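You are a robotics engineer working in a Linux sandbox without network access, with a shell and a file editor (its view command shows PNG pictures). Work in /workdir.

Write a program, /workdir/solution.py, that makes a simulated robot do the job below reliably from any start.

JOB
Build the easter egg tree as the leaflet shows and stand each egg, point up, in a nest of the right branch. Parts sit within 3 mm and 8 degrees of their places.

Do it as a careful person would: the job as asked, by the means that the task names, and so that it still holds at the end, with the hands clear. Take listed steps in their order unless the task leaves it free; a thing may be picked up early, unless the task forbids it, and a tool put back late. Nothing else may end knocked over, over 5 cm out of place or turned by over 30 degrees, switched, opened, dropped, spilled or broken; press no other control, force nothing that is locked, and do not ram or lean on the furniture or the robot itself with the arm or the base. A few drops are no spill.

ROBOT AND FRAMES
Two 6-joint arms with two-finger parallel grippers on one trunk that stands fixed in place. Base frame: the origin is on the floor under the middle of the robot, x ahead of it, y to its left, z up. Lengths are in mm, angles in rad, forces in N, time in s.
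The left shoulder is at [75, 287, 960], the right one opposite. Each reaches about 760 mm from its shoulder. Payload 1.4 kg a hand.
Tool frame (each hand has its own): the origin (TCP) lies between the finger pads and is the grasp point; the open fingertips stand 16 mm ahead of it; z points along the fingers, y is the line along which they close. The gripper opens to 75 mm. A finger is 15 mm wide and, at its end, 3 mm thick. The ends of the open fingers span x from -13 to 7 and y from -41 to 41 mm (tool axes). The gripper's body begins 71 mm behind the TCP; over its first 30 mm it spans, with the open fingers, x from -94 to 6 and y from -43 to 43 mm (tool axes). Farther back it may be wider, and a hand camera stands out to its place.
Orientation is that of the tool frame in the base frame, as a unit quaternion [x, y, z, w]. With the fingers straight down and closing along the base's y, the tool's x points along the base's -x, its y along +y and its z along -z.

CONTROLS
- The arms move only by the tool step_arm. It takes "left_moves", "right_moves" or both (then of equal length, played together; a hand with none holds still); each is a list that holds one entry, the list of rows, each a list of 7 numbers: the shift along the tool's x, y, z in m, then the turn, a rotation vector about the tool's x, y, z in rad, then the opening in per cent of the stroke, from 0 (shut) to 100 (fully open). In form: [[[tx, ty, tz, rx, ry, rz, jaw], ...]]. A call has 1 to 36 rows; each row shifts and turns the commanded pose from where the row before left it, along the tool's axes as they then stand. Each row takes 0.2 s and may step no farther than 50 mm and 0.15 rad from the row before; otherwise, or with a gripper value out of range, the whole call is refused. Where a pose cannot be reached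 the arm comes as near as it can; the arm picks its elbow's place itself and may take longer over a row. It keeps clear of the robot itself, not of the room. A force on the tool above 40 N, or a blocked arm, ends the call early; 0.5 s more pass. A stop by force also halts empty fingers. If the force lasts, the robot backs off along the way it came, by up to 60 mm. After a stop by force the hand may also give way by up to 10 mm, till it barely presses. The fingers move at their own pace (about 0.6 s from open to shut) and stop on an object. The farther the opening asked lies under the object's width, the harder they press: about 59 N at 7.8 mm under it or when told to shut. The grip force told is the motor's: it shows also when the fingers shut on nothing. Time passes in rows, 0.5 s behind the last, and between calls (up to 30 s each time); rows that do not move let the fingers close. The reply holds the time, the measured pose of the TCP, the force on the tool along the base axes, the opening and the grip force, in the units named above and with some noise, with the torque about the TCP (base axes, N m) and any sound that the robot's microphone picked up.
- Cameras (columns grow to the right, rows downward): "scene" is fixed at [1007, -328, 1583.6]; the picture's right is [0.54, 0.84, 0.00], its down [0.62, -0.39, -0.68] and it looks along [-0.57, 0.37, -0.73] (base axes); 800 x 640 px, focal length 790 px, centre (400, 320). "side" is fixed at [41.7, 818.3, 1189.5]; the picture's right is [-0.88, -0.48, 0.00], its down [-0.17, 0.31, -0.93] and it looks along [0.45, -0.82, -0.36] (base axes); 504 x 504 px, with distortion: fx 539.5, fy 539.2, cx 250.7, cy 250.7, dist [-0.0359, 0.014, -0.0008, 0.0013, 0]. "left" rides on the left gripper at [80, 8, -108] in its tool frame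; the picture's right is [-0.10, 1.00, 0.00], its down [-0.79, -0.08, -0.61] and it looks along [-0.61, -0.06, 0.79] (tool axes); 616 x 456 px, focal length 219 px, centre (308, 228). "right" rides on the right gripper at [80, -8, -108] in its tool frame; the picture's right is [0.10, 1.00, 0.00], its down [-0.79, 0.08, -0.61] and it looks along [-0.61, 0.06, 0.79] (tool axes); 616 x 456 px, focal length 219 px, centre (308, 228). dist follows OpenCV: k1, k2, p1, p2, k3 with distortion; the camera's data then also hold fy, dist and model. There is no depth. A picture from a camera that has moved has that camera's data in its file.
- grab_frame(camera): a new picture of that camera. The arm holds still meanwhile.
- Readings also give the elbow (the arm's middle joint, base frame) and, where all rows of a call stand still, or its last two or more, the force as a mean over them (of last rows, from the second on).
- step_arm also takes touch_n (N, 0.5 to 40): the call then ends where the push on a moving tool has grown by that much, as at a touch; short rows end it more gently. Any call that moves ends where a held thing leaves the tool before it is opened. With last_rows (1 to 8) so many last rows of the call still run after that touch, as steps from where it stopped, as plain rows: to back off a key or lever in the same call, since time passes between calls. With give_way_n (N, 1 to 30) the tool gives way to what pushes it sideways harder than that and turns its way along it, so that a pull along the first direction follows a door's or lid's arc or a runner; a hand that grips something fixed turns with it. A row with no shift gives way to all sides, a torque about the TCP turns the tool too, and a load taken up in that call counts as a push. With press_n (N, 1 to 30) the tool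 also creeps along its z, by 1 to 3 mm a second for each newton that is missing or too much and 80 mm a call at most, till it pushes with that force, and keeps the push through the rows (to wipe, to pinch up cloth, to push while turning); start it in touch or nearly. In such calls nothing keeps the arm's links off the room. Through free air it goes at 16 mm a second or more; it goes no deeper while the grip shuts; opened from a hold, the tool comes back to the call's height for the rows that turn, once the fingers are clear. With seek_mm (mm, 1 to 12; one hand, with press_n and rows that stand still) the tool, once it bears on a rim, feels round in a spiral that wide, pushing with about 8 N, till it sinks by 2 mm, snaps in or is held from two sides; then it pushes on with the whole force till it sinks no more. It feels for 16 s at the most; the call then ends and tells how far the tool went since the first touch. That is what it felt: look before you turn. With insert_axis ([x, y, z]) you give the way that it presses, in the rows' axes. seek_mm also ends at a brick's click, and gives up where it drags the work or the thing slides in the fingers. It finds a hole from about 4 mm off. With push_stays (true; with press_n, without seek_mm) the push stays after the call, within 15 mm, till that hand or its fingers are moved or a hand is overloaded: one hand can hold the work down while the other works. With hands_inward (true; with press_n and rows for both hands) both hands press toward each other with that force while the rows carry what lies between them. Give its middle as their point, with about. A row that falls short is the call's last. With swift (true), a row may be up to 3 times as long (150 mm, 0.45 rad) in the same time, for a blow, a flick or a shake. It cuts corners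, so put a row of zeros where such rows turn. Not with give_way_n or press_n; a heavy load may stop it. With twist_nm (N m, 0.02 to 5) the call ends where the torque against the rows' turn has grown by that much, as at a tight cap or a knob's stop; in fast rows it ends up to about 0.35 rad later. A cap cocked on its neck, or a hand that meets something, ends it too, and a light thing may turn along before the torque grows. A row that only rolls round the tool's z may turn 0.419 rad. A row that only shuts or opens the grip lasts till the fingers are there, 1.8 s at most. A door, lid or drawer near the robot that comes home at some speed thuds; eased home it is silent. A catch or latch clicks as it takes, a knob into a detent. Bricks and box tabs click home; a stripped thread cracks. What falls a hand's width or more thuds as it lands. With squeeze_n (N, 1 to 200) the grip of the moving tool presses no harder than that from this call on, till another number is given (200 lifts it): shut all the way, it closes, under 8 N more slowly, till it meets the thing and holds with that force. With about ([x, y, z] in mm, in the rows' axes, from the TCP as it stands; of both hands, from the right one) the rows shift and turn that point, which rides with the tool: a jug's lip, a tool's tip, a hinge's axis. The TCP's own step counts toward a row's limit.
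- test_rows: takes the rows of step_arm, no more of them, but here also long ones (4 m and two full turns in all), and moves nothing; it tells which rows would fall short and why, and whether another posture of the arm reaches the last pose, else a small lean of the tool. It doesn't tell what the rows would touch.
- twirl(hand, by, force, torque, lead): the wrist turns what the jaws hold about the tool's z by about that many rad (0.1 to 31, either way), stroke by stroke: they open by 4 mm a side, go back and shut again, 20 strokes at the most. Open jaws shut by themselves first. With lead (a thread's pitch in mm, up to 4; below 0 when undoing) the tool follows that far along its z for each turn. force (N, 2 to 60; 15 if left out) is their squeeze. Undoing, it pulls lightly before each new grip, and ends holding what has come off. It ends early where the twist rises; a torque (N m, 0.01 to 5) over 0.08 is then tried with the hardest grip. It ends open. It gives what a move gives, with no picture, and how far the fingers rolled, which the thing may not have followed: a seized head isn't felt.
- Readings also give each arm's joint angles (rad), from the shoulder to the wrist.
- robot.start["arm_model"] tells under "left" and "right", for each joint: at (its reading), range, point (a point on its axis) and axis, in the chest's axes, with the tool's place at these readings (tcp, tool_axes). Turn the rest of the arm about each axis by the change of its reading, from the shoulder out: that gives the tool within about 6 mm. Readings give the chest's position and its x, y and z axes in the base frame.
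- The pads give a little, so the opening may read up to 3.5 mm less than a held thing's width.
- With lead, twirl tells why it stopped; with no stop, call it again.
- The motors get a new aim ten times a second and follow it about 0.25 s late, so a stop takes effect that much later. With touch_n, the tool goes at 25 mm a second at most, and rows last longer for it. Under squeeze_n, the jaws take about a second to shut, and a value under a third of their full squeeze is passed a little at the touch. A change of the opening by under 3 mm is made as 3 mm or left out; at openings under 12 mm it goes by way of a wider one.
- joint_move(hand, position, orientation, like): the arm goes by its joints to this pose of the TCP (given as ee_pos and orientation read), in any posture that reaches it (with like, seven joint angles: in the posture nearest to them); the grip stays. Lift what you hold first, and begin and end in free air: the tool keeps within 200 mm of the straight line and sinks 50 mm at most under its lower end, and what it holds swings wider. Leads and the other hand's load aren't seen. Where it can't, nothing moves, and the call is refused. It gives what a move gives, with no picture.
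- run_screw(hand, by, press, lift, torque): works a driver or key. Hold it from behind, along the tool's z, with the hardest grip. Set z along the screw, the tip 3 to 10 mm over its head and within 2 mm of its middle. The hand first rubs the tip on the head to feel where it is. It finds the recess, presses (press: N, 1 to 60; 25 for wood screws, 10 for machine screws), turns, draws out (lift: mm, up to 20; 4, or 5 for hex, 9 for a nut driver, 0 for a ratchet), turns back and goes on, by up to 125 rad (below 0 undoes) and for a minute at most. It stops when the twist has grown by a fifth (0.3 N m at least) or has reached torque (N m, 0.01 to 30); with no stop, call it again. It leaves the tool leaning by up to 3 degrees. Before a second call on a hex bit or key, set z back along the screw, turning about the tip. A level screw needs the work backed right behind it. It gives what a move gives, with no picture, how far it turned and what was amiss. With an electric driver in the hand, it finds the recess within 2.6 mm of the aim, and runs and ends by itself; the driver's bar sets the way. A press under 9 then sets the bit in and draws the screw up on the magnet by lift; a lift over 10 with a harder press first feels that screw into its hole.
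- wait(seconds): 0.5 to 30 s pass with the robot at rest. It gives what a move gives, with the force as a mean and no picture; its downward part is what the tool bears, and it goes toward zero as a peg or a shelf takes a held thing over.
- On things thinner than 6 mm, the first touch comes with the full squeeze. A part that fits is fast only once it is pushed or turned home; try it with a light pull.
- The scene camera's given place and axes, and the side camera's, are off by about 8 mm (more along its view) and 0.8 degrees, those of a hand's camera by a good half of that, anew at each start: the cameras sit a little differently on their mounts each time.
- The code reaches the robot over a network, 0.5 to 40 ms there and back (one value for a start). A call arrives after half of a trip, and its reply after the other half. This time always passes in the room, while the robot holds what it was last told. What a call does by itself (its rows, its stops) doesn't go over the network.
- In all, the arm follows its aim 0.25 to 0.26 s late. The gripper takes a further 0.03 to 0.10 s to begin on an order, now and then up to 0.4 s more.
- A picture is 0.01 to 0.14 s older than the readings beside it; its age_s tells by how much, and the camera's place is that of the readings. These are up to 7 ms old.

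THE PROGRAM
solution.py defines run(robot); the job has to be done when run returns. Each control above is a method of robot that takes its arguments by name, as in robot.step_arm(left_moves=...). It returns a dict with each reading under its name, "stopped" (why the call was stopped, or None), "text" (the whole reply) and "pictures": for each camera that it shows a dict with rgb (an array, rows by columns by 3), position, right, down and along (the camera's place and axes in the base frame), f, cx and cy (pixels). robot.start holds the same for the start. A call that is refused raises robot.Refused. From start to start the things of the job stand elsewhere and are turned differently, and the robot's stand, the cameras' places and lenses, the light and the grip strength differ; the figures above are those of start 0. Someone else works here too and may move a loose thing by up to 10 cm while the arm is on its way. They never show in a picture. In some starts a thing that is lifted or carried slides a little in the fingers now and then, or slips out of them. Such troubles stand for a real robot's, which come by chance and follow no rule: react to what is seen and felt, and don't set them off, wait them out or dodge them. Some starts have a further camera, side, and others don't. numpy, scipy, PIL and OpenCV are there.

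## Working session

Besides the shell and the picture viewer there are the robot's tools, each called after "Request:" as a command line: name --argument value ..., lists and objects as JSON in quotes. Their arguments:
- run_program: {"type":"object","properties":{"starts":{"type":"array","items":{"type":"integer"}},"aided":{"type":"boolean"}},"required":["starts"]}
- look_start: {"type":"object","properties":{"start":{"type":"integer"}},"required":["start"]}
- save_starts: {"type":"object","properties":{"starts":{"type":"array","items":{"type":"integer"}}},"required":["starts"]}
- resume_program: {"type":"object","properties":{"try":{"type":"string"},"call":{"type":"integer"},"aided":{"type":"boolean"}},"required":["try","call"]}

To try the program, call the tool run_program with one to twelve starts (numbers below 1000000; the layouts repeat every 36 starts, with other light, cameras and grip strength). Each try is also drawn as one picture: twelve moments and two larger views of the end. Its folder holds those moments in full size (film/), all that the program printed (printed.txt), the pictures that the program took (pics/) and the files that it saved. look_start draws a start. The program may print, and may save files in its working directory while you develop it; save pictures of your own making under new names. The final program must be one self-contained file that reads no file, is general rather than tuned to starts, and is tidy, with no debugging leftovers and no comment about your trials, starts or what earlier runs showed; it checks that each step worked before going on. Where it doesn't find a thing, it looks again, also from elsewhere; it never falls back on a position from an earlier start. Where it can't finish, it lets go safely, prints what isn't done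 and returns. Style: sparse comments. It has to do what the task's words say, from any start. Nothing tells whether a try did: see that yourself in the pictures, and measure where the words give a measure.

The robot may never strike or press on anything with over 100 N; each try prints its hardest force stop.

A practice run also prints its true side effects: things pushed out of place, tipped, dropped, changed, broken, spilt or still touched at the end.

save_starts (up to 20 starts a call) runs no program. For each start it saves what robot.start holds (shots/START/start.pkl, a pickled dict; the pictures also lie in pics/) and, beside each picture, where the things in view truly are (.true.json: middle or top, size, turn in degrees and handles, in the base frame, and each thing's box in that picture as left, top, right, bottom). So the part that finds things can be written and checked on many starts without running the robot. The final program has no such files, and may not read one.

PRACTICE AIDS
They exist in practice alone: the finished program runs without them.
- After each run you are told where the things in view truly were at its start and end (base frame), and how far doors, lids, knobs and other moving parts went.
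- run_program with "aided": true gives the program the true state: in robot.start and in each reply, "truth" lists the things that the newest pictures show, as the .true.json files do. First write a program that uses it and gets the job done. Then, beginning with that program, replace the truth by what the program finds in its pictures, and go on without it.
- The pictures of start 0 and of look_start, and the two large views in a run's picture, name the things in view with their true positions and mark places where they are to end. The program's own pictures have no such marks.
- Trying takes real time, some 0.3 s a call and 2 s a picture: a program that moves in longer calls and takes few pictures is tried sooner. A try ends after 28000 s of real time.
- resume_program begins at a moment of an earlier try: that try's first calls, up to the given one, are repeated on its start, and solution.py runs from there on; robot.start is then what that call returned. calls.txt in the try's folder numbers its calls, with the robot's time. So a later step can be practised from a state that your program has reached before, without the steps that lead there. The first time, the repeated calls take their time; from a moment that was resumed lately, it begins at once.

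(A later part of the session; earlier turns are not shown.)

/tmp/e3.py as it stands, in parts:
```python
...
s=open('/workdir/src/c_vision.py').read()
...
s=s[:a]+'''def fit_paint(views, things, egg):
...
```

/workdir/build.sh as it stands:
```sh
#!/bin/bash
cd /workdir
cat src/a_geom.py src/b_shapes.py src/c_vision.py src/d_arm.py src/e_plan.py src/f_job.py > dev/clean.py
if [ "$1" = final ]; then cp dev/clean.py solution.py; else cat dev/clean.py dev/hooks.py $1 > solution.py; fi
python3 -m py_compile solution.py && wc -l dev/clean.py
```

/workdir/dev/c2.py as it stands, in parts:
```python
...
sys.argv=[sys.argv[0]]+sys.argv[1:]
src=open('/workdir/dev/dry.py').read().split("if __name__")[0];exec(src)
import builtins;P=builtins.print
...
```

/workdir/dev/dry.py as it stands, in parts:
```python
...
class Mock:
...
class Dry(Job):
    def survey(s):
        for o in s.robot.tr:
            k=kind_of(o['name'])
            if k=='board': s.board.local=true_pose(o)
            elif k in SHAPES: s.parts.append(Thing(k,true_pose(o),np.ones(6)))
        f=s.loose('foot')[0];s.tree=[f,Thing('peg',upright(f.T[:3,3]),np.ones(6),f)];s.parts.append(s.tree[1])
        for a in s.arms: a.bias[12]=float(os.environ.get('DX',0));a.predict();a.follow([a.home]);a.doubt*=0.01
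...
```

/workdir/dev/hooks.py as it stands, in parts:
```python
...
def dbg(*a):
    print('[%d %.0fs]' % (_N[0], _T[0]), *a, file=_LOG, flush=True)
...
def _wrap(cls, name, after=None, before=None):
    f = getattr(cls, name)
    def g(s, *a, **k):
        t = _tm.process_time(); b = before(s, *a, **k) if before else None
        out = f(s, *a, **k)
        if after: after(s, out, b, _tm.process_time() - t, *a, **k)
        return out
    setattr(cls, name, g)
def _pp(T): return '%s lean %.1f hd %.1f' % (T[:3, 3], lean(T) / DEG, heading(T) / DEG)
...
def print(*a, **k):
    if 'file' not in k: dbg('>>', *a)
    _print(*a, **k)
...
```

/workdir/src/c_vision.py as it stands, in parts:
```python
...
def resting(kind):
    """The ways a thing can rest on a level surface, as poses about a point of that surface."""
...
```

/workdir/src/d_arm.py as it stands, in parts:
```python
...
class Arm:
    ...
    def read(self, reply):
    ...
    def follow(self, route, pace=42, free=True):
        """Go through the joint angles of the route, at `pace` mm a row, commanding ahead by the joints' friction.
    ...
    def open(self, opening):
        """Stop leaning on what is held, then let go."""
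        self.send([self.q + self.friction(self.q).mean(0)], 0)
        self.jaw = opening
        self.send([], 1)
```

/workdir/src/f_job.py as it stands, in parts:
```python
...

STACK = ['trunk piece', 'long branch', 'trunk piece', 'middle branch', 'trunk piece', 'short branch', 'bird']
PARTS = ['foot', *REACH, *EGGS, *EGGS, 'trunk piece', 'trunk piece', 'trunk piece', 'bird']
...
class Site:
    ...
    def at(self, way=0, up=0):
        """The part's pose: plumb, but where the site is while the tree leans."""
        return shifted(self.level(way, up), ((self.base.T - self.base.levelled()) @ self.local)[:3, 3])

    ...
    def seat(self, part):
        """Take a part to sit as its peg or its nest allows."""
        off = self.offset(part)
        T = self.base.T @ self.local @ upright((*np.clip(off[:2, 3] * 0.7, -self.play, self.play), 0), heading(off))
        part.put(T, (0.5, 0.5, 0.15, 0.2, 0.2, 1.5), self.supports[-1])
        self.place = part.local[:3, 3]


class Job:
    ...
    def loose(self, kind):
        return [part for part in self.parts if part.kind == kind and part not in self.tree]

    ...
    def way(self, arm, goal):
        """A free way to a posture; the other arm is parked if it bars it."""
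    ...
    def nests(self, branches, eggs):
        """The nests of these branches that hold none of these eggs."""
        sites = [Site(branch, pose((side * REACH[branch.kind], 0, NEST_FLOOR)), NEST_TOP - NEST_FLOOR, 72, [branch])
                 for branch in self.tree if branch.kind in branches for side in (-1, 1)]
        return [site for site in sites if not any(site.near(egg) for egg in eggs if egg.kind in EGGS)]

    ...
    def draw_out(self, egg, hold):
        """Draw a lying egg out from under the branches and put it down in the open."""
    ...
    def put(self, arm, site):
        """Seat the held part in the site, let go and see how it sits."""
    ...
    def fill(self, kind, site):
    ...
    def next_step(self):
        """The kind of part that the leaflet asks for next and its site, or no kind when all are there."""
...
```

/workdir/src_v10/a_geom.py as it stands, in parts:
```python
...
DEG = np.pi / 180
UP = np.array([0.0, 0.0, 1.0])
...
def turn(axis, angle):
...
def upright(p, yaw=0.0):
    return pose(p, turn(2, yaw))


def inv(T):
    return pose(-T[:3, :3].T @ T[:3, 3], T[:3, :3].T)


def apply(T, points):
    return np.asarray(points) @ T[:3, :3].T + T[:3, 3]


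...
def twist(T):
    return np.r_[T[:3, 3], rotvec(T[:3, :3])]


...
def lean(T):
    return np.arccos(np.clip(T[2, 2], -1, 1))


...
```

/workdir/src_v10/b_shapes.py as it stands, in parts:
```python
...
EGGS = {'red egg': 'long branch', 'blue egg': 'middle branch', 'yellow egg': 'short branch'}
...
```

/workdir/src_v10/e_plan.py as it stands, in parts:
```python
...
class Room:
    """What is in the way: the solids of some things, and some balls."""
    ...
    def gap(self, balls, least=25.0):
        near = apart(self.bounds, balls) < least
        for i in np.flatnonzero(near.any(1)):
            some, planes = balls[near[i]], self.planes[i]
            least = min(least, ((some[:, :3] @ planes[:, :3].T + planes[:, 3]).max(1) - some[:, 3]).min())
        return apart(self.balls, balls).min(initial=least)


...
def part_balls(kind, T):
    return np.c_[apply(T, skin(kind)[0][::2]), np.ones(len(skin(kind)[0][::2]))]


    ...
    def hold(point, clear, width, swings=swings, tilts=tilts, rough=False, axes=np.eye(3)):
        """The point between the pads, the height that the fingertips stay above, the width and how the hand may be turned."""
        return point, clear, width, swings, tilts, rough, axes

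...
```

```bash
cd /workdir; cat dev/s1.py; cat dev/hooks.py
```

```text
exec(open('/workdir/dev/v2.py').read())
job,_=restore('019_start263',141);egg=job.loose('red egg')[0];job.latest=None
rng=np.random.default_rng(int(sys.argv[1]));T0=egg.T;foot=job.tree[0].T
for i in range(int(sys.argv[2])):
    if i or sys.argv[1]!='0':
        while True:
            a=rng.uniform(0,7);p=foot[:3,3]+turn(2,rng.uniform(-2.9,-0.2))@(rng.uniform(80,140),0,0)
            egg.local=upright(p,a)@resting('red egg')[1]
            if Room([x for x in job.parts if x is not egg]).gap(part_balls(egg.kind,egg.T))>0: break
    t=time.time();h=job.side_hold(egg)
    print(i,(apply(egg.T,UP*22)-foot[:3,3]).round(0),'hd %.0f'%(np.arctan2(egg.T[1,2],egg.T[0,2])/DEG),'cost %.1f'%h.cost,*([h.arm.name,'tilt %.0f'%(np.arcsin(h.T[2,0])/DEG),h.back.round(0),h.opening,'w %.1f'%h.width] if h.cost<1e9 else []),'%.0fs'%(time.time()-t),flush=True)


# ---------------- dev hooks
import pickle as _pk, time as _tm, traceback as _tb
_LOG = open('log.txt', 'w'); _SN = []; _J = [None]; _N = [0, 0]
np.set_printoptions(precision=1, suppress=True, linewidth=220)
def dbg(*a):
    print('[%d %.0fs]' % (_N[0], _T[0]), *a, file=_LOG, flush=True)
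_T = [0.0]; _TRUTH = [None]; _TR = {}; _CAP = 2100
class _Rob:
    def __init__(s, r): s.r = r; s.start = r.start; s.Refused = r.Refused
    def __getattr__(s, n):
        f = getattr(s.r, n)
        def g(**k):
            _N[0] += 1
            try: out = f(**k)
            except s.r.Refused as e: dbg('REPLY refused', n, e); raise
            _T[0] = out.get('time', _T[0])
            if n == 'grab_frame': _N[1] += 1; _TRUTH[0] = out.get('truth'); _TR[_N[1]] = out.get('truth')
            if _T[0] > _CAP: raise TimeoutError('cap')
            if out.get('stopped') or 'sound' in out.get('text', '').lower(): dbg('REPLY', n, out.get('stopped'), [l for l in out['text'].split('\n') if 'sound' in l.lower()])
            return out
        return g
def _state(job):
    bodies = [job.board] + job.parts + [a.hand for a in job.arms] + [a.eye for a in job.arms]
    return dict(bodies=[(getattr(b, 'kind', 'eye'), b.local.copy(), b.cov.copy(), bodies.index(b.parent) if b.parent in bodies else None) for b in bodies],
                tree=[bodies.index(p) for p in job.tree], sites={bodies.index(p): (bodies.index(x.base), x.local, x.depth, x.ways, x.place) for p, x in job.sites.items() if p in bodies and x.base in bodies}, rings=list(job.rings), steadier=job.steadier and job.steadier.name, overseer=job.overseer.T, call=_N[0], pic=_N[1],
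                arms=[{k: (v.copy() if hasattr(v, 'copy') else v) for k, v in vars(a).items() if k not in ('robot', 'eye', 'hand', 'held', 'forearm', 'mate')} | dict(held=bodies.index(a.held) if a.held in bodies else None, reply={k: v for k, v in a.reply.items() if k not in ('pictures', 'arm_model', 'truth')}) for a in job.arms])
def _wrap(cls, name, after=None, before=None):
    f = getattr(cls, name)
    def g(s, *a, **k):
        t = _tm.process_time(); b = before(s, *a, **k) if before else None
        out = f(s, *a, **k)
        if after: after(s, out, b, _tm.process_time() - t, *a, **k)
        return out
    setattr(cls, name, g)
def _pp(T): return '%s lean %.1f hd %.1f' % (T[:3, 3], lean(T) / DEG, heading(T) / DEG)
def _short(k): return ''.join(w[0] for w in k.split()) if ' ' in k else k[:2]
_MER = []
_wrap(View, 'locate', lambda s, o, b, t, *a: _MER.append(o))
_ft = fit_tipping
def fit_tipping(views, things, thing):
    T = thing.T; _ft(views, things, thing); dbg('  tipping', thing.kind, twist(inv(T) @ thing.T)[3:] / DEG)
_fs = fit_spin
def fit_spin(views, things, thing):
    T = thing.T; _fs(views, things, thing); dbg('  spin', thing.kind, 'by %.1f' % (twist(inv(T) @ thing.T)[5] / DEG), 'hd %.1f' % (heading(thing.T) / DEG))
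_fw = fit_widely
def fit_widely(views, things, thing, *a):
    T = thing.T; s = _fw(views, things, thing, *a); d = twist(inv(T) @ thing.T)
    dbg('  wide', thing.kind, 'share %.2f' % s.share, d[:3], d[3:] / DEG); return s
_fsl = fit_slid
def fit_slid(views, things, thing, way):
    T = thing.T; s = _fsl(views, things, thing, way); dbg('  slid', thing.kind, 'share %.2f by %.1f' % (s.share, (thing.T - T)[:3, 3] @ way)); return s
_fly = fit_lying
def fit_lying(views, things, egg):
    s = _fly(views, things, egg); dbg('  lying', egg.kind, 'share %.2f' % s.share, _pp(egg.T)); return s
_fp = fit_paint
def fit_paint(views, things, egg):
    s = _fp(views, things, egg); dbg('  paint', egg.kind, *(['z %.1f share %.2f slant %.0f lean %.0f' % (s.paint, s.share, slant(s.T, egg.T) / DEG, lean(s.T) / DEG)] if s else ['-'])); return s
_fl = fit_tilt
def fit_tilt(views, things, egg, usual):
    t = _tm.process_time(); s = _fl(views, things, egg, usual); d = inv(usual) @ egg.T
    dbg('  tilt', egg.kind, 'share %.2f q %.2f' % (s.share, s.quality), _pp(d), '%.1fs' % (_tm.process_time() - t)); return s
def _look_b(s, arms):
    _MER.clear(); _SN.append(dict(before=_state(s), arms=[a.name for a in arms])); return [a.eye.T for a in arms], [a.held.local if a.held else None for a in arms]
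def _look_a(s, seen, b, t, arms):
    _SN[-1]['after'] = _state(s)
    d = [twist(inv(e) @ a.eye.T) for e, a in zip(b[0], arms)]
    hd = ['held %s %s' % (twist(inv(h) @ a.held.local)[:3], twist(inv(h) @ a.held.local)[3:] / DEG) for h, a in zip(b[1], arms) if h is not None and a.held]
    seen = s.seen
    dbg('look#%d' % (len(_SN) - 1), *['%s %.1fmm %.1fdeg m%.2f' % (a.name[0], np.linalg.norm(x[:3]), np.linalg.norm(x[3:]) / DEG, m) for a, x, m in zip(arms, d, _MER)], *hd,
        ' '.join('%s:%d/%.0f' % (_short(k.kind), v[0], v[1] * 100) for k, v in seen.items() if v[0] > 15 and (v[1] < 0.6 or k.parent in [a.eye for a in arms] and k.kind != 'hand')), '%.1fs' % t)
_wrap(Job, 'look', _look_a, _look_b)
def _search_a(s, out, b, t, *a):
    dbg('search %.1fs' % t, 'missing', s.missing(), '; '.join('%s %s' % (_short(p.kind), _pp(inv(s.board.T) @ p.T)) for p in s.parts if p not in b))
_wrap(Job, 'search', _search_a, lambda s, *a: list(s.parts))
_wrap(Job, 'survey', lambda s, *a: (dbg('board', _pp(s.board.T), 'hands', [twist(a.mount @ a.hand.local)[:3] for a in s.arms]), _SN.append(dict(after=_state(s), arms=['left', 'right']))))
def _plan_a(s, m, b, t, part, site, f):
    dbg('plan %.1fs' % t, part.kind, _pp(part.T), 'cost %.1f' % m.cost, *([m.arm.name, 'to', m.site.base.kind, m.end[:3, 3], 'tilt %.0f rough %d' % (np.arcsin(m.grasp.T[2, 0]) / DEG, m.grasp.rough)] if np.isfinite(m.cost) else []))
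_wrap(Job, 'plan', _plan_a)
_wrap(Job, 'entry_miss', lambda s, o, b, t, arm, tip: dbg('  miss %.2f h %.1f' % o[:2], np.round((arm.held.T[:3, 3] - o[2] * o[1] - tip[:3, 3])[:2], 2).tolist()) if _tb.extract_stack()[-3].line.startswith(('if self.entry',)) else None)
def _force(a): return np.array(a.reply[a.name + '_contact_force'])
_wrap(Arm, 'line', lambda s, o, b, t, T, *a, **k: dbg('  line', s.name[0], 'err', (s.hand.T - T)[:3, 3], 'F', _force(s)))
_wrap(Arm, 'hit', lambda s, o, b, t, T, *a, **k: dbg('  hit', s.name[0], 'err', (s.hand.T - T)[:3, 3]))
_wrap(Arm, 'dip', lambda s, o, b, t, *a: dbg('  dip', s.name[0], 'moved', (s.hand.T - b)[:3, 3], 'F', _force(s)), lambda s, *a: s.hand.T)
_wrap(Arm, 'shut', lambda s, o, b, t, *a: dbg('  grip', s.name[0], a, s.opening, s.reply[s.name + '_gripper_force']))
_wrap(Arm, 'open', lambda s, o, b, t, *a: dbg('  open', s.name[0], a, s.opening))
_wrap(Job, 'watch', lambda s, o, b, t, arm, target, *a, **k: dbg('watch %.1fs' % t, arm.name, o, 'eye-target', arm.eye.T[:3, 3] - target))
_wrap(Job, 'travel', lambda s, o, b, t, arm, T, *a, **k: dbg('travel %.1fs' % t, arm.name, 'err', (arm.tool(arm.q) - T)[:3, 3]))
_wrap(Job, 'relieve', None, lambda s: s.steadier and dbg('RELIEVE', s.steadier.name))
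_wrap(Job, 'shed', None, lambda s, a: dbg('SHED'))
_wrap(Job, 'study', lambda s, o, b, t, e: dbg('STUDY', e.kind, _pp(e.T)))
_wrap(Job, 'overlook', lambda s, *a: dbg('OVERLOOK'))
_wrap(Job, 'forget', None, lambda s, p: dbg('FORGET', p.kind, _pp(p.T)))
_wrap(Job, 'put', lambda s, o, b, t, arm, site: dbg('PUT', b.kind, 'on', site.base.kind, _pp(inv(site.at()) @ b.T), 'holds', site.holds(b), '| tree leans', np.array([lean(p.T) / DEG for p in s.tree[2:]])), lambda s, arm, site: arm.held)
_wrap(Job, '__init__', lambda s, *a: _J.__setitem__(0, s))
_wrap(Job, "inspect", lambda s, *a: dbg("INSPECT", np.array([s.askew(x) / DEG for x in s.stack]), '; '.join('%s %s' % (_short(p.kind), _pp(x.offset(p))) for p, x in s.sites.items() if p in s.parts)))
_print = print
def print(*a, **k):
    if 'file' not in k: dbg('>>', *a)
    _print(*a, **k)
_run = run
def run(robot):
    try:
        _run(_Rob(robot))
    except Exception:
        dbg(_tb.format_exc()); _print('CRASH', _tb.format_exc()[-300:])
    finally:
        if _J[0]: _SN.append(dict(after=_state(_J[0]), arms=[]))
        _pk.dump(_SN, open('snaps.pkl', 'wb')); _pk.dump(_TR, open('truth.pkl', 'wb'))
_wrap(Job, 'square', lambda s, o, b, t, p: dbg('SQUARED', p.kind, 'from %.1f' % b, 'to', np.array([s.askew(x) / DEG for x in s.stack])), lambda s, p: s.askew(p) / DEG)
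```

```bash
cd /workdir; export OMP_NUM_THREADS=1; cat >> dev/hooks.py <<'EOF'
_wrap(Job, 'draw_out', None, lambda s, e, h: dbg('DRAW', e.kind, _pp(e.T), h.arm.name, 'cost %.1f' % h.cost))
_fh = fit_hand
def fit_hand(view, things, hand, *a):
    T = hand.local; _fh(view, things, hand, *a); dbg('  HANDFIT', twist(inv(T) @ hand.local)[:3])
EOF
./build.sh
cat > dev/s2.py <<'EOF'
import sys
ARGS=sys.argv[1:];sys.argv=sys.argv[:1]
exec(open('/workdir/dev/dry.py').read())
import builtins
def grip(s,arms,part,grasp):
    W[0]=grasp.width;Job.grip(s,arms,part,grasp)
Dry.grip=grip
def draw(s,egg,hold):
    LOG.append('DRAW %s c%.0f'%(hold.arm.name,hold.cost));Job.draw_out(s,egg,hold);LOG.append('down at %s lean %.0f'%((egg.T-s.tree[0].T)[:3,3].round(),lean(egg.T)/DEG))
Dry.draw_out=draw
Dry.check_egg=lambda s,e:1
st=int(ARGS[0]);LOG=[];rb=Mock(st);j=Dry(rb);j.survey()
while len(j.stack)<7:
    k,site=j.next_step();p=j.loose(k)[0];p.put(site.at(),np.ones(6),site.supports[-1]);site.seat(p);j.tree.append(p);j.sites[p]=site
import copy
rng=np.random.default_rng(int(ARGS[1]))
egg=j.loose('red egg')[0];foot=j.tree[0].T
for i in range(int(ARGS[2])):
    LOG.clear()
    for e in [p for p in j.tree if p.kind in EGGS]: j.tree.remove(e)
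    while True:
        a=rng.uniform(0,7);p=foot[:3,3]+turn(2,rng.uniform(0,6.3))@(rng.uniform(75,130),0,0)
        egg.put(upright(p,a)@resting('red egg')[1],np.ones(6))
        if Room([x for x in j.parts if x is not egg]).gap(part_balls(egg.kind,egg.T))>0: break
    other=[e for e in j.loose('red egg') if e is not egg][0]
    s0,s1=j.nests(['long branch'],[])
    other.put(s0.at(),np.ones(6),s0.supports[-1]);s0.seat(other);j.tree.append(other);j.sites[other]=s0
    LOG.append('%s hd %.0f'%((apply(egg.T,UP*22)-foot[:3,3]).round(0),a/DEG));t0=time.time();j.latest=None
    try: j.fill('red egg',s1);LOG.append('OK')
    except (Mishap,KeyError) as e: LOG.append('FAIL '+str(e))
    j.parts+=GONE;GONE.clear()
    for a in j.arms: a.held=None;a.follow(j.way(a,a.park))
    builtins.print(' | '.join(LOG),'%.0fs'%(time.time()-t0),flush=True)
EOF
(timeout 500 python3 dev/s2.py 19 1 8 > /tmp/a.txt 2>&1 &  timeout 500 python3 dev/s2.py 4 2 8 > /tmp/b.txt 2>&1; wait); cat /tmp/a.txt /tmp/b.txt
```

```text
2261 dev/clean.py
[-38.  91.  22.] hd 380 | watch True 407 | red l c59* t60 | watch True 407 | watch True 380 | OK 83s
[-89.  56.  22.] hd 332 | red r c30* t60 | watch True 337 | OK 52s
[   4. -105.   22.] hd 11 | watch True 390 | DRAW left c19 | down at [-123.  129.   27.] lean 104 | watch True 303 | OK 89s
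[64. 73. 22.] hd 182 | red l c27* t90 | OK 37s
[ -9. 116.  22.] hd 82 | watch True 342 | red l c31 t62 | OK 35s
[-128.   11.   22.] hd 112 | watch True 399 | red l c13 t48 | OK 15s
[ -15. -104.   22.] hd 386 | DRAW left c23 | down at [-140.   84.   27.] lean 104 | OK 62s
[ 68. 109.  22.] hd 111 | OK 7s
[-37. 114.  22.] hd 105 | watch True 361 | DRAW left c11 | down at [-52. 163.   0.] lean 0 | OK 59s
[-92. -69.  22.] hd 37 | red l c25* t60 | watch True 420 | OK 32s
[85. 31. 22.] hd 75 | watch True 393 | !no hold takes the red egg to its place | watch True 393 | !no hold takes the red egg to its place | watch True 393 | !no hold takes the red egg to its place | FAIL 'many' 144s
[-77. -33.  22.] hd 264 | watch True 399 | red r c29* t62 | OK 51s
[-47. -86.  22.] hd 174 | OK 7s
[111. -21.  22.] hd 254 | watch True 427 | !no hold takes the red egg to its place | watch True 426 | !no hold takes the red egg to its place | watch True 426 | !no hold takes the red egg to its place | FAIL 'many' 126s
```

Request:
run_program --starts '[305,307,309,311,313,315,316,318,319,321,322,323]'

```text
start 305: the program ran to its end; ended at 1188 s after 627 calls; force stops 0; side effects: none; picture: runs/020_start305/film.png
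truly, at the start (base frame, mm): trunk piece middle [440.0, -65.0, 783.0], turned -90.0 degrees; long branch middle [620.0, 285.0, 760.0], turned -90.0 degrees; red easter egg middle [620.0, -115.0, 779.0], turned -90.0 degrees; red easter egg middle [540.0, -115.0, 779.0], turned -90.0 degrees; trunk piece middle [408.0, -2.0, 783.0], turned -65.0 degrees; middle branch middle [540.0, 285.0, 760.0], turned -90.0 degrees; blue easter egg middle [620.0, -190.0, 779.0], turned -90.0 degrees; blue easter egg middle [540.0, -190.0, 779.0], turned -90.0 degrees; trunk piece middle [440.0, -189.0, 783.0], turned -90.0 degrees; short branch middle [460.0, 285.0, 760.0], turned -90.0 degrees; yellow easter egg middle [620.0, -265.0, 779.0], turned -90.0 degrees; yellow easter egg middle [540.0, -265.0, 779.0], turned -90.0 degrees; wooden bird middle [440.0, -260.0, 782.0], turned -90.0 degrees; pale work board middle [520.0, 60.0, 750.0], turned -90.0 degrees; egg tree foot middle [540.0, 60.0, 773.0], turned -90.0 degrees
truly, at the end (base frame, mm): trunk piece middle [539.0, 60.0, 855.0], turned -89.0 degrees; long branch middle [540.0, 60.0, 820.0], turned -91.0 degrees; red easter egg middle [539.0, -52.0, 845.0], turned -52.0 degrees; red easter egg middle [542.0, 170.0, 845.0], turned -155.0 degrees; trunk piece middle [540.0, 60.0, 809.0], turned 1.0 degrees; middle branch middle [539.0, 60.0, 866.0], turned 3.0 degrees; blue easter egg middle [452.0, 56.0, 891.0], turned -63.0 degrees; blue easter egg middle [618.0, 70.0, 891.0], turned -169.0 degrees; trunk piece middle [539.0, 60.0, 901.0], turned -89.0 degrees; short branch middle [539.0, 60.0, 912.0], turned -87.0 degrees; yellow easter egg middle [542.0, 1.0, 937.0], turned -78.0 degrees; yellow easter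 egg middle [537.0, 115.0, 937.0], turned -80.0 degrees; wooden bird middle [539.0, 60.0, 945.0], turned -88.0 degrees

start 307: the program ran to its end; ended at 1090 s after 556 calls; force stops 0; side effects: none; picture: runs/020_start307/film.png
truly, at the start (base frame, mm): trunk piece middle [284.0, -87.0, 783.0], turned -67.0 degrees; long branch middle [520.0, 185.0, 760.0], turned -90.0 degrees; red easter egg middle [520.0, -215.0, 779.0], turned -90.0 degrees; red easter egg middle [440.0, -215.0, 779.0], turned -90.0 degrees; trunk piece middle [340.0, -227.0, 783.0], turned -90.0 degrees; middle branch middle [440.0, 185.0, 760.0], turned -90.0 degrees; blue easter egg middle [520.0, -290.0, 779.0], turned -90.0 degrees; blue easter egg middle [440.0, -290.0, 779.0], turned -90.0 degrees; trunk piece middle [340.0, -289.0, 783.0], turned -90.0 degrees; short branch middle [360.0, 185.0, 760.0], turned -90.0 degrees; yellow easter egg middle [520.0, -365.0, 779.0], turned -90.0 degrees; yellow easter egg middle [440.0, -365.0, 779.0], turned -90.0 degrees; wooden bird middle [340.0, -360.0, 782.0], turned -90.0 degrees; egg tree foot middle [440.0, -40.0, 773.0], turned -90.0 degrees; pale work board middle [420.0, -40.0, 750.0], turned -90.0 degrees
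truly, at the end (base frame, mm): trunk piece middle [440.0, -40.0, 809.0], turned -180.0 degrees; long branch middle [440.0, -40.0, 820.0], turned -90.0 degrees; red easter egg middle [440.0, -150.0, 845.0], turned -61.0 degrees; red easter egg middle [440.0, 69.0, 845.0], turned -140.0 degrees; trunk piece middle [440.0, -40.0, 855.0], turned 0.0 degrees; middle branch middle [440.0, -41.0, 866.0], turned -1.0 degrees; blue easter egg middle [355.0, -38.0, 891.0], turned -108.0 degrees; blue easter egg middle [525.0, -42.0, 891.0], turned -154.0 degrees; trunk piece middle [440.0, -41.0, 901.0], turned -90.0 degrees; short branch middle [440.0, -41.0, 912.0], turned -91.0 degrees; yellow easter egg middle [440.0, -97.0, 937.0], turned -35.0 degrees; yellow easter egg middle [441.0, 15.0, 937.0], turned 10.0 degrees; wooden bird middle [440.0, -41.0, 945.0], turned -90.0 degrees

start 309: the program ran to its end; ended at 2109 s after 1085 calls; force stops 0; side effects: tree yellow2 is still touched; picture: runs/020_start309/film.png
truly, at the start (base frame, mm): trunk piece middle [298.0, -262.0, 753.0], turned -88.0 degrees; long branch middle [520.0, 385.0, 760.0], turned -90.0 degrees; red easter egg middle [520.0, -15.0, 779.0], turned -90.0 degrees; red easter egg middle [440.0, -15.0, 779.0], turned -90.0 degrees; trunk piece middle [340.0, -27.0, 783.0], turned -90.0 degrees; middle branch middle [440.0, 385.0, 760.0], turned -90.0 degrees; blue easter egg middle [520.0, -90.0, 779.0], turned -90.0 degrees; blue easter egg middle [440.0, -90.0, 779.0], turned -90.0 degrees; trunk piece middle [340.0, -89.0, 783.0], turned -90.0 degrees; short branch middle [360.0, 385.0, 760.0], turned -90.0 degrees; yellow easter egg middle [520.0, -165.0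, 779.0], turned -90.0 degrees; yellow easter egg middle [440.0, -165.0, 779.0], turned -90.0 degrees; wooden bird middle [340.0, -160.0, 782.0], turned -90.0 degrees; egg tree foot middle [440.0, 160.0, 773.0], turned -90.0 degrees; pale work board middle [420.0, 160.0, 750.0], turned -90.0 degrees; egg tree leaflet middle [708.0, 240.0, 873.0], turned -91.0 degrees
truly, at the end (base frame, mm): trunk piece middle [440.0, 160.0, 901.0], turned -98.0 degrees; long branch middle [440.0, 160.0, 820.0], turned -95.0 degrees; red easter egg middle [431.0, 51.0, 845.0], turned -51.0 degrees; red easter egg middle [452.0, 272.0, 845.0], turned 81.0 degrees; trunk piece middle [440.0, 160.0, 809.0], turned -94.0 degrees; middle branch middle [440.0, 161.0, 866.0], turned 175.0 degrees; blue easter egg middle [355.0, 169.0, 891.0], turned -109.0 degrees; blue easter egg middle [527.0, 154.0, 891.0], turned 152.0 degrees; trunk piece middle [440.0, 160.0, 855.0], turned -97.0 degrees; short branch middle [440.0, 160.0, 912.0], turned 78.0 degrees; yellow easter egg middle [520.0, -165.0, 779.0], turned -90.0 degrees; yellow easter egg middle [403.0, 56.0, 1037.0], turned 139.0 degrees; wooden bird middle [440.0, 160.0, 945.0], turned -98.0 degrees; egg tree foot middle [440.0, 160.0, 773.0], turned -90.0 degrees; pale work board middle [420.0, 160.0, 750.0], turned -90.0 degrees; egg tree leaflet middle [708.0, 240.0, 873.0], turned -91.0 degrees
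the yellow egg does not go down into the nest
the yellow egg does not go down into the nest
the yellow egg does not go down into the nest
the yellow egg does not go down into the nest
the yellow egg does not go down into the nest
the yellow egg does not go down into the nest
the yellow egg does not go down into the nest
the yellow egg does not go down into the nest
the yellow egg does not go down into the nest
the yellow egg does not go down into the nest
CRASH ^^^^^^^^^^^^^^^^^^^^^
  File "solution.py", line 1055, in send
    reply = self.robot.step_arm(**{self.name + '_moves': [rows[i:i + 36]]}, **options)
  File "solution.py", line 2281, in g
    if _T[0] > _CAP: raise TimeoutError('cap')
                     ^^^^^^^^^^^^^^^^^^^^^^^^^
TimeoutError: cap

start 311: the program ran to its end; ended at 1019 s after 531 calls; force stops 0; side effects: none; picture: runs/020_start311/film.png
truly, at the start (base frame, mm): trunk piece middle [347.0, -82.0, 783.0], turned -10.0 degrees; long branch middle [570.0, 235.0, 760.0], turned -90.0 degrees; red easter egg middle [570.0, -165.0, 779.0], turned -90.0 degrees; red easter egg middle [490.0, -165.0, 779.0], turned -90.0 degrees; trunk piece middle [390.0, -177.0, 783.0], turned -90.0 degrees; middle branch middle [490.0, 235.0, 760.0], turned -90.0 degrees; blue easter egg middle [570.0, -240.0, 779.0], turned -90.0 degrees; blue easter egg middle [490.0, -240.0, 779.0], turned -90.0 degrees; trunk piece middle [474.0, -421.0, 753.0], turned 171.0 degrees; short branch middle [385.0, 224.0, 760.0], turned 102.0 degrees; yellow easter egg middle [570.0, -315.0, 779.0], turned -90.0 degrees; yellow easter egg middle [490.0, -315.0, 779.0], turned -90.0 degrees; wooden bird middle [390.0, -310.0, 782.0], turned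 -90.0 degrees; pale work board middle [470.0, 10.0, 750.0], turned -90.0 degrees; egg tree foot middle [490.0, 10.0, 773.0], turned -90.0 degrees
truly, at the end (base frame, mm): trunk piece middle [490.0, 10.0, 809.0], turned 0.0 degrees; long branch middle [491.0, 10.0, 820.0], turned -91.0 degrees; red easter egg middle [488.0, -101.0, 845.0], turned -77.0 degrees; red easter egg middle [491.0, 121.0, 845.0], turned -121.0 degrees; trunk piece middle [490.0, 10.0, 855.0], turned -91.0 degrees; middle branch middle [489.0, 11.0, 866.0], turned -1.0 degrees; blue easter egg middle [404.0, 13.0, 891.0], turned -124.0 degrees; blue easter egg middle [573.0, 10.0, 891.0], turned -117.0 degrees; trunk piece middle [490.0, 10.0, 901.0], turned -91.0 degrees; short branch middle [490.0, 10.0, 912.0], turned 88.0 degrees; yellow easter egg middle [488.0, -48.0, 937.0], turned -43.0 degrees; yellow easter egg middle [491.0, 65.0, 937.0], turned -113.0 degrees; wooden bird middle [490.0, 10.0, 945.0], turned -91.0 degrees

start 313: the program ran to its end; ended at 1549 s after 612 calls; force stops 0; side effects: none; picture: runs/020_start313/film.png
truly, at the start (base frame, mm): trunk piece middle [403.0, -3.0, 783.0], turned 120.0 degrees; long branch middle [620.0, 285.0, 760.0], turned -90.0 degrees; red easter egg middle [620.0, -115.0, 779.0], turned -90.0 degrees; red easter egg middle [540.0, -115.0, 779.0], turned -90.0 degrees; trunk piece middle [440.0, -127.0, 783.0], turned -90.0 degrees; middle branch middle [540.0, 285.0, 760.0], turned -90.0 degrees; blue easter egg middle [620.0, -190.0, 779.0], turned -90.0 degrees; blue easter egg middle [540.0, -190.0, 779.0], turned -90.0 degrees; trunk piece middle [440.0, -189.0, 783.0], turned -90.0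 degrees; short branch middle [460.0, 285.0, 760.0], turned -90.0 degrees; yellow easter egg middle [620.0, -265.0, 779.0], turned -90.0 degrees; yellow easter egg middle [540.0, -265.0, 779.0], turned -90.0 degrees; wooden bird middle [440.0, -260.0, 782.0], turned -90.0 degrees; pale work board middle [520.0, 60.0, 750.0], turned -90.0 degrees; egg tree foot middle [540.0, 60.0, 773.0], turned -90.0 degrees
truly, at the end (base frame, mm): trunk piece middle [540.0, 60.0, 809.0], turned -180.0 degrees; long branch middle [489.0, 76.0, 779.0], turned -136.0 degrees; red easter egg middle [620.0, -115.0, 779.0], turned -90.0 degrees; red easter egg middle [540.0, -115.0, 779.0], turned -90.0 degrees; trunk piece middle [440.0, -127.0, 783.0], turned -90.0 degrees; middle branch middle [594.0, 309.0, 760.0], turned -93.0 degrees; blue easter egg middle [620.0, -190.0, 779.0], turned -90.0 degrees; blue easter egg middle [540.0, -190.0, 779.0], turned -90.0 degrees; trunk piece middle [440.0, -189.0, 783.0], turned -90.0 degrees; short branch middle [460.0, 285.0, 760.0], turned -90.0 degrees; yellow easter egg middle [620.0, -265.0, 779.0], turned -90.0 degrees; yellow easter egg middle [540.0, -265.0, 779.0], turned -90.0 degrees; wooden bird middle [440.0, -260.0, 782.0], turned -90.0 degrees
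truly, parts that move: shoe brush drawer slides from 0 (shut) to 192 (open) mm: 0 at the start, 0 to 0 on the way, 0 at the end
the long branch has turned in the fingers
the long branch has turned in the fingers
the long branch is turned otherwise than it seemed
the long branch is not to be found
the long branch is not to be found
the long branch is not to be found
the long branch is not to be found
the long branch is not to be found
the long branch is not to be found
the long branch is not to be found
the long branch is not to be found
the long branch is not to be found
the long branch is not to be found
the long branch is not to be found
the long branch is not to be found
Not done: the long branch is not in its place. Not on the tree: long branch, middle branch, short branch, red egg, red egg, blue egg, blue egg, yellow egg, yellow egg, trunk piece, trunk piece, bird

start 315: the program ran to its end; ended at 1227 s after 682 calls; force stops 0; side effects: none; picture: runs/020_start315/film.png
truly, at the start (base frame, mm): trunk piece middle [231.0, 108.0, 783.0], turned -71.0 degrees; long branch middle [470.0, 385.0, 760.0], turned -90.0 degrees; red easter egg middle [470.0, -15.0, 779.0], turned -90.0 degrees; red easter egg middle [390.0, -15.0, 779.0], turned -90.0 degrees; trunk piece middle [257.0, -258.0, 753.0], turned -82.0 degrees; middle branch middle [390.0, 385.0, 760.0], turned -90.0 degrees; blue easter egg middle [470.0, -90.0, 779.0], turned -90.0 degrees; blue easter egg middle [390.0, -90.0, 779.0], turned -90.0 degrees; trunk piece middle [331.0, -261.0, 753.0], turned -174.0 degrees; short branch middle [246.0, 374.0, 760.0], turned -147.0 degrees; yellow easter egg middle [470.0, -165.0, 779.0], turned -90.0 degrees; yellow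 easter egg middle [390.0, -165.0, 779.0], turned -90.0 degrees; wooden bird middle [290.0, -160.0, 782.0], turned -90.0 degrees; egg tree foot middle [390.0, 160.0, 773.0], turned -90.0 degrees; pale work board middle [370.0, 160.0, 750.0], turned -90.0 degrees; egg tree leaflet middle [670.0, 209.0, 873.0], turned -86.0 degrees
truly, at the end (base frame, mm): trunk piece middle [390.0, 160.0, 809.0], turned 0.0 degrees; long branch middle [390.0, 160.0, 820.0], turned -92.0 degrees; red easter egg middle [388.0, 49.0, 845.0], turned -168.0 degrees; red easter egg middle [396.0, 270.0, 845.0], turned 127.0 degrees; trunk piece middle [390.0, 159.0, 901.0], turned -93.0 degrees; middle branch middle [390.0, 160.0, 866.0], turned 178.0 degrees; blue easter egg middle [307.0, 164.0, 891.0], turned -101.0 degrees; blue easter egg middle [475.0, 155.0, 891.0], turned 146.0 degrees; trunk piece middle [390.0, 159.0, 855.0], turned -2.0 degrees; short branch middle [390.0, 159.0, 912.0], turned -94.0 degrees; yellow easter egg middle [388.0, 102.0, 937.0], turned -75.0 degrees; yellow easter egg middle [394.0, 217.0, 937.0], turned -85.0 degrees; wooden bird middle [390.0, 159.0, 945.0], turned -93.0 degrees; egg tree foot middle [390.0, 160.0, 773.0], turned -90.0 degrees; pale work board middle [370.0, 160.0, 750.0], turned -90.0 degrees
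the right arm stopped: right hand out of reach, approached as far as the arm can

start 316: the program ran to its end; ended at 885 s after 475 calls; force stops 0; side effects: none; picture: runs/020_start316/film.png
truly, at the start (base frame, mm): trunk piece middle [290.0, -15.0, 783.0], turned -90.0 degrees; long branch middle [470.0, 335.0, 760.0], turned -90.0 degrees; red easter egg middle [470.0, -65.0, 779.0], turned -90.0 degrees; red easter egg middle [390.0, -65.0, 779.0], turned -90.0 degrees; trunk piece middle [290.0, -77.0, 783.0], turned -90.0 degrees; middle branch middle [390.0, 335.0, 760.0], turned -90.0 degrees; blue easter egg middle [470.0, -140.0, 779.0], turned -90.0 degrees; blue easter egg middle [390.0, -140.0, 779.0], turned -90.0 degrees; trunk piece middle [225.0, 27.0, 783.0], turned -60.0 degrees; short branch middle [310.0, 335.0, 760.0], turned -90.0 degrees; yellow easter egg middle [470.0, -215.0, 779.0], turned -90.0 degrees; yellow easter egg middle [390.0, -215.0, 779.0], turned -90.0 degrees; wooden bird middle [290.0, -210.0, 782.0], turned -90.0 degrees; egg tree foot middle [390.0, 110.0, 773.0], turned -90.0 degrees; pale work board middle [370.0, 110.0, 750.0], turned -90.0 degrees; egg tree leaflet middle [690.0, 129.0, 873.0], turned -88.0 degrees
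truly, at the end (base frame, mm): trunk piece middle [390.0, 110.0, 809.0], turned -90.0 degrees; long branch middle [390.0, 110.0, 820.0], turned 91.0 degrees; red easter egg middle [393.0, -1.0, 845.0], turned -70.0 degrees; red easter egg middle [390.0, 221.0, 845.0], turned 129.0 degrees; trunk piece middle [390.0, 110.0, 901.0], turned 0.0 degrees; middle branch middle [390.0, 111.0, 866.0], turned 180.0 degrees; blue easter egg middle [305.0, 112.0, 891.0], turned -102.0 degrees; blue easter egg middle [475.0, 111.0, 891.0], turned 151.0 degrees; trunk piece middle [390.0, 110.0, 855.0], turned 0.0 degrees; short branch middle [390.0, 110.0, 912.0], turned 88.0 degrees; yellow easter egg middle [388.0, 51.0, 937.0], turned -62.0 degrees; yellow easter egg middle [392.0, 166.0, 937.0], turned -79.0 degrees; wooden bird middle [390.0, 110.0, 945.0], turned -90.0 degrees; egg tree foot middle [390.0, 110.0, 773.0], turned -90.0 degrees; pale work board middle [370.0, 110.0, 750.0], turned -90.0 degrees
the right arm stopped: right hand out of reach, approached as far as the arm can
the right arm stopped: right hand out of reach, approached as far as the arm can

start 318: the program ran to its end; ended at 1116 s after 580 calls; force stops 0; side effects: none; picture: runs/020_start318/film.png
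truly, at the start (base frame, mm): trunk piece middle [440.0, -65.0, 783.0], turned -90.0 degrees; long branch middle [620.0, 285.0, 760.0], turned -90.0 degrees; red easter egg middle [620.0, -115.0, 779.0], turned -90.0 degrees; red easter egg middle [540.0, -115.0, 779.0], turned -90.0 degrees; trunk piece middle [423.0, -351.0, 753.0], turned 90.0 degrees; middle branch middle [540.0, 285.0, 760.0], turned -90.0 degrees; blue easter egg middle [620.0, -190.0, 779.0], turned -90.0 degrees; blue easter egg middle [540.0, -190.0, 779.0], turned -90.0 degrees; trunk piece middle [440.0, -189.0, 783.0], turned -90.0 degrees; short branch middle [419.0, 284.0, 760.0], turned 154.0 degrees; yellow easter egg middle [620.0, -265.0, 779.0], turned -90.0 degrees; yellow easter egg middle [540.0, -265.0, 779.0], turned -90.0 degrees; wooden bird middle [385.0, -11.0, 782.0], turned -68.0 degrees; pale work board middle [520.0, 60.0, 750.0], turned -90.0 degrees; egg tree foot middle [540.0, 60.0, 773.0], turned -90.0 degrees
truly, at the end (base frame, mm): trunk piece middle [540.0, 60.0, 809.0], turned -91.0 degrees; long branch middle [540.0, 60.0, 820.0], turned -93.0 degrees; red easter egg middle [537.0, -51.0, 845.0], turned -44.0 degrees; red easter egg middle [543.0, 169.0, 845.0], turned -123.0 degrees; trunk piece middle [539.0, 59.0, 901.0], turned 89.0 degrees; middle branch middle [539.0, 60.0, 866.0], turned 0.0 degrees; blue easter egg middle [454.0, 61.0, 891.0], turned -81.0 degrees; blue easter egg middle [624.0, 57.0, 891.0], turned -166.0 degrees; trunk piece middle [540.0, 60.0, 855.0], turned -92.0 degrees; short branch middle [539.0, 59.0, 912.0], turned 88.0 degrees; yellow easter egg middle [536.0, 3.0, 937.0], turned -72.0 degrees; yellow easter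 egg middle [542.0, 116.0, 937.0], turned -85.0 degrees; wooden bird middle [539.0, 59.0, 945.0], turned -91.0 degrees

start 319: the program ran to its end; ended at 1002 s after 523 calls; force stops 0; side effects: none; picture: runs/020_start319/film.png
truly, at the start (base frame, mm): trunk piece middle [390.0, -165.0, 783.0], turned -90.0 degrees; long branch middle [570.0, 185.0, 760.0], turned -90.0 degrees; red easter egg middle [570.0, -215.0, 779.0], turned -90.0 degrees; red easter egg middle [490.0, -215.0, 779.0], turned -90.0 degrees; trunk piece middle [373.0, -89.0, 783.0], turned -52.0 degrees; middle branch middle [490.0, 185.0, 760.0], turned -90.0 degrees; blue easter egg middle [570.0, -290.0, 779.0], turned -90.0 degrees; blue easter egg middle [490.0, -290.0, 779.0], turned -90.0 degrees; trunk piece middle [321.0, -471.0, 753.0], turned 12.0 degrees; short branch middle [410.0, 185.0, 760.0], turned -90.0 degrees; yellow easter egg middle [570.0, -365.0, 779.0], turned -90.0 degrees; yellow easter egg middle [490.0, -365.0, 779.0], turned -90.0 degrees; wooden bird middle [390.0, -360.0, 782.0], turned -90.0 degrees; pale work board middle [470.0, -40.0, 750.0], turned -90.0 degrees; egg tree foot middle [490.0, -40.0, 773.0], turned -90.0 degrees
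truly, at the end (base frame, mm): trunk piece middle [490.0, -40.0, 855.0], turned -90.0 degrees; long branch middle [490.0, -39.0, 820.0], turned -89.0 degrees; red easter egg middle [491.0, -150.0, 845.0], turned -69.0 degrees; red easter egg middle [489.0, 70.0, 845.0], turned -123.0 degrees; trunk piece middle [490.0, -40.0, 809.0], turned -90.0 degrees; middle branch middle [490.0, -40.0, 866.0], turned 0.0 degrees; blue easter egg middle [405.0, -39.0, 891.0], turned -80.0 degrees; blue easter egg middle [575.0, -38.0, 891.0], turned -10.0 degrees; trunk piece middle [489.0, -40.0, 901.0], turned 90.0 degrees; short branch middle [489.0, -40.0, 912.0], turned -91.0 degrees; yellow easter egg middle [490.0, -98.0, 937.0], turned -49.0 degrees; yellow easter egg middle [491.0, 17.0, 937.0], turned -94.0 degrees; wooden bird middle [489.0, -40.0, 945.0], turned -90.0 degrees
truly, parts that move: brown mailer right wall top turns from 90 (shut) to 0 (open) degrees: 0 at the start, 0 to 0 on the way, 0 at the end; brown mailer right inner wall turns from 90 (shut) to 0 (open) degrees: 0 at the start, 0 to 0 on the way, 0 at the end

start 321: the program ran to its end; ended at 1017 s after 524 calls; force stops 0; side effects: none; picture: runs/020_start321/film.png
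truly, at the start (base frame, mm): trunk piece middle [371.0, -117.0, 783.0], turned 9.0 degrees; long branch middle [570.0, 185.0, 760.0], turned -90.0 degrees; red easter egg middle [570.0, -215.0, 779.0], turned -90.0 degrees; red easter egg middle [490.0, -215.0, 779.0], turned -90.0 degrees; trunk piece middle [357.0, -468.0, 754.0], turned -5.0 degrees; middle branch middle [490.0, 185.0, 760.0], turned -90.0 degrees; blue easter egg middle [570.0, -290.0, 779.0], turned -90.0 degrees; blue easter egg middle [490.0, -290.0, 779.0], turned -90.0 degrees; trunk piece middle [390.0, -289.0, 783.0], turned -90.0 degrees; short branch middle [410.0, 185.0, 760.0], turned -90.0 degrees; yellow easter egg middle [570.0, -365.0, 779.0], turned -90.0 degrees; yellow easter egg middle [490.0, -365.0, 779.0], turned -90.0 degrees; wooden bird middle [390.0, -360.0, 782.0], turned -90.0 degrees; pale work board middle [470.0, -40.0, 750.0], turned -90.0 degrees; egg tree foot middle [490.0, -40.0, 773.0], turned -90.0 degrees
truly, at the end (base frame, mm): trunk piece middle [490.0, -40.0, 809.0], turned 0.0 degrees; long branch middle [490.0, -40.0, 820.0], turned -90.0 degrees; red easter egg middle [489.0, -150.0, 845.0], turned -44.0 degrees; red easter egg middle [490.0, 70.0, 845.0], turned -141.0 degrees; trunk piece middle [489.0, -40.0, 901.0], turned 90.0 degrees; middle branch middle [489.0, -39.0, 866.0], turned 0.0 degrees; blue easter egg middle [405.0, -41.0, 891.0], turned -104.0 degrees; blue easter egg middle [574.0, -40.0, 891.0], turned -118.0 degrees; trunk piece middle [489.0, -40.0, 855.0], turned -90.0 degrees; short branch middle [489.0, -40.0, 912.0], turned -91.0 degrees; yellow easter egg middle [488.0, -98.0, 937.0], turned -46.0 degrees; yellow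 easter egg middle [491.0, 16.0, 937.0], turned -107.0 degrees; wooden bird middle [489.0, -40.0, 945.0], turned -90.0 degrees

start 322: the program ran to its end; ended at 846 s after 456 calls; force stops 0; side effects: none; picture: runs/020_start322/film.png
truly, at the start (base frame, mm): trunk piece middle [263.0, 115.0, 783.0], turned -164.0 degrees; long branch middle [470.0, 385.0, 760.0], turned -90.0 degrees; red easter egg middle [470.0, -15.0, 779.0], turned -90.0 degrees; red easter egg middle [390.0, -15.0, 779.0], turned -90.0 degrees; trunk piece middle [290.0, -27.0, 783.0], turned -90.0 degrees; middle branch middle [390.0, 385.0, 760.0], turned -90.0 degrees; blue easter egg middle [470.0, -90.0, 779.0], turned -90.0 degrees; blue easter egg middle [390.0, -90.0, 779.0], turned -90.0 degrees; trunk piece middle [290.0, -89.0, 783.0], turned -90.0 degrees; short branch middle [310.0, 385.0, 760.0], turned -90.0 degrees; yellow easter egg middle [470.0, -165.0, 779.0], turned -90.0 degrees; yellow easter egg middle [390.0, -165.0, 779.0], turned -90.0 degrees; wooden bird middle [290.0, -160.0, 782.0], turned -90.0 degrees; egg tree foot middle [390.0, 160.0, 773.0], turned -90.0 degrees; pale work board middle [370.0, 160.0, 750.0], turned -90.0 degrees; egg tree leaflet middle [690.0, 198.0, 873.0], turned -94.0 degrees
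truly, at the end (base frame, mm): trunk piece middle [390.0, 160.0, 809.0], turned -180.0 degrees; long branch middle [390.0, 160.0, 820.0], turned -89.0 degrees; red easter egg middle [392.0, 50.0, 845.0], turned -78.0 degrees; red easter egg middle [389.0, 270.0, 845.0], turned 53.0 degrees; trunk piece middle [390.0, 160.0, 855.0], turned 0.0 degrees; middle branch middle [390.0, 160.0, 866.0], turned -179.0 degrees; blue easter egg middle [304.0, 158.0, 891.0], turned -23.0 degrees; blue easter egg middle [476.0, 161.0, 891.0], turned -93.0 degrees; trunk piece middle [390.0, 160.0, 901.0], turned -90.0 degrees; short branch middle [390.0, 160.0, 912.0], turned -91.0 degrees; yellow easter egg middle [389.0, 103.0, 937.0], turned -91.0 degrees; yellow easter egg middle [391.0, 217.0, 937.0], turned -68.0 degrees; wooden bird middle [390.0, 160.0, 945.0], turned -90.0 degrees; egg tree foot middle [390.0, 160.0, 773.0], turned -90.0 degrees; pale work board middle [370.0, 160.0, 750.0], turned -90.0 degrees

start 323: the program ran to its end; ended at 2107 s after 922 calls; force stops 0; side effects: none; picture: runs/020_start323/film.png
truly, at the start (base frame, mm): trunk piece middle [290.0, -115.0, 783.0], turned -90.0 degrees; long branch middle [470.0, 235.0, 760.0], turned -90.0 degrees; red easter egg middle [470.0, -165.0, 779.0], turned -90.0 degrees; red easter egg middle [390.0, -165.0, 779.0], turned -90.0 degrees; trunk piece middle [257.0, -70.0, 783.0], turned 57.0 degrees; middle branch middle [390.0, 235.0, 760.0], turned -90.0 degrees; blue easter egg middle [470.0, -240.0, 779.0], turned -90.0 degrees; blue easter egg middle [390.0, -240.0, 779.0], turned -90.0 degrees; trunk piece middle [411.0, -406.0, 754.0], turned -7.0 degrees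; short branch middle [310.0, 235.0, 760.0], turned -90.0 degrees; yellow easter egg middle [470.0, -315.0, 779.0], turned -90.0 degrees; yellow easter egg middle [390.0, -315.0, 779.0], turned -90.0 degrees; wooden bird middle [290.0, -310.0, 782.0], turned -90.0 degrees; egg tree foot middle [390.0, 10.0, 773.0], turned -90.0 degrees; pale work board middle [370.0, 10.0, 750.0], turned -90.0 degrees
truly, at the end (base frame, mm): trunk piece middle [390.0, 11.0, 855.0], turned -89.0 degrees; long branch middle [390.0, 11.0, 820.0], turned 90.0 degrees; red easter egg middle [588.0, -71.0, 760.0], turned -131.0 degrees; red easter egg middle [390.0, 122.0, 844.0], turned -123.0 degrees; trunk piece middle [390.0, 11.0, 809.0], turned 0.0 degrees; middle branch middle [390.0, 12.0, 866.0], turned -179.0 degrees; blue easter egg middle [470.0, -240.0, 779.0], turned -90.0 degrees; blue easter egg middle [390.0, -240.0, 779.0], turned -90.0 degrees; trunk piece middle [390.0, 12.0, 901.0], turned 90.0 degrees; short branch middle [390.0, 12.0, 912.0], turned -89.0 degrees; yellow easter egg middle [470.0, -315.0, 779.0], turned -90.0 degrees; yellow easter egg middle [390.0, -315.0, 779.0], turned -90.0 degrees; wooden bird middle [390.0, 13.0, 945.0], turned -90.0 degrees; egg tree foot middle [390.0, 10.0, 773.0], turned -90.0 degrees; pale work board middle [370.0, 10.0, 750.0], turned -90.0 degrees; egg tree leaflet middle [709.0, 11.0, 873.0], turned -86.0 degrees
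truly, parts that move: shoe brush drawer slides from 0 (shut) to 192 (open) mm: 0 at the start, 0 to 0 on the way, 0 at the end
the right arm stopped: stopped in row 6 (right hand): the held thing left the tool; the commanded pose is now the measured one
the red egg is not to be found
the red egg is not to be found
the red egg is not to be found
the red egg is not to be found
the red egg is not to be found
the red egg is not to be found
the red egg is not to be found
the red egg is not to be found
the red egg is not to be found
no hold takes the red egg to its place
the red egg is not to be found
the red egg is not to be found
the red egg is not to be found
the red egg is not to be found
CRASH ^^^^^^^^^^^^^^^^^^^^^
  File "solution.py", line 1055, in send
    reply = self.robot.step_arm(**{self.name + '_moves': [rows[i:i + 36]]}, **options)
  File "solution.py", line 2281, in g
    if _T[0] > _CAP: raise TimeoutError('cap')
                     ^^^^^^^^^^^^^^^^^^^^^^^^^
TimeoutError: cap
```

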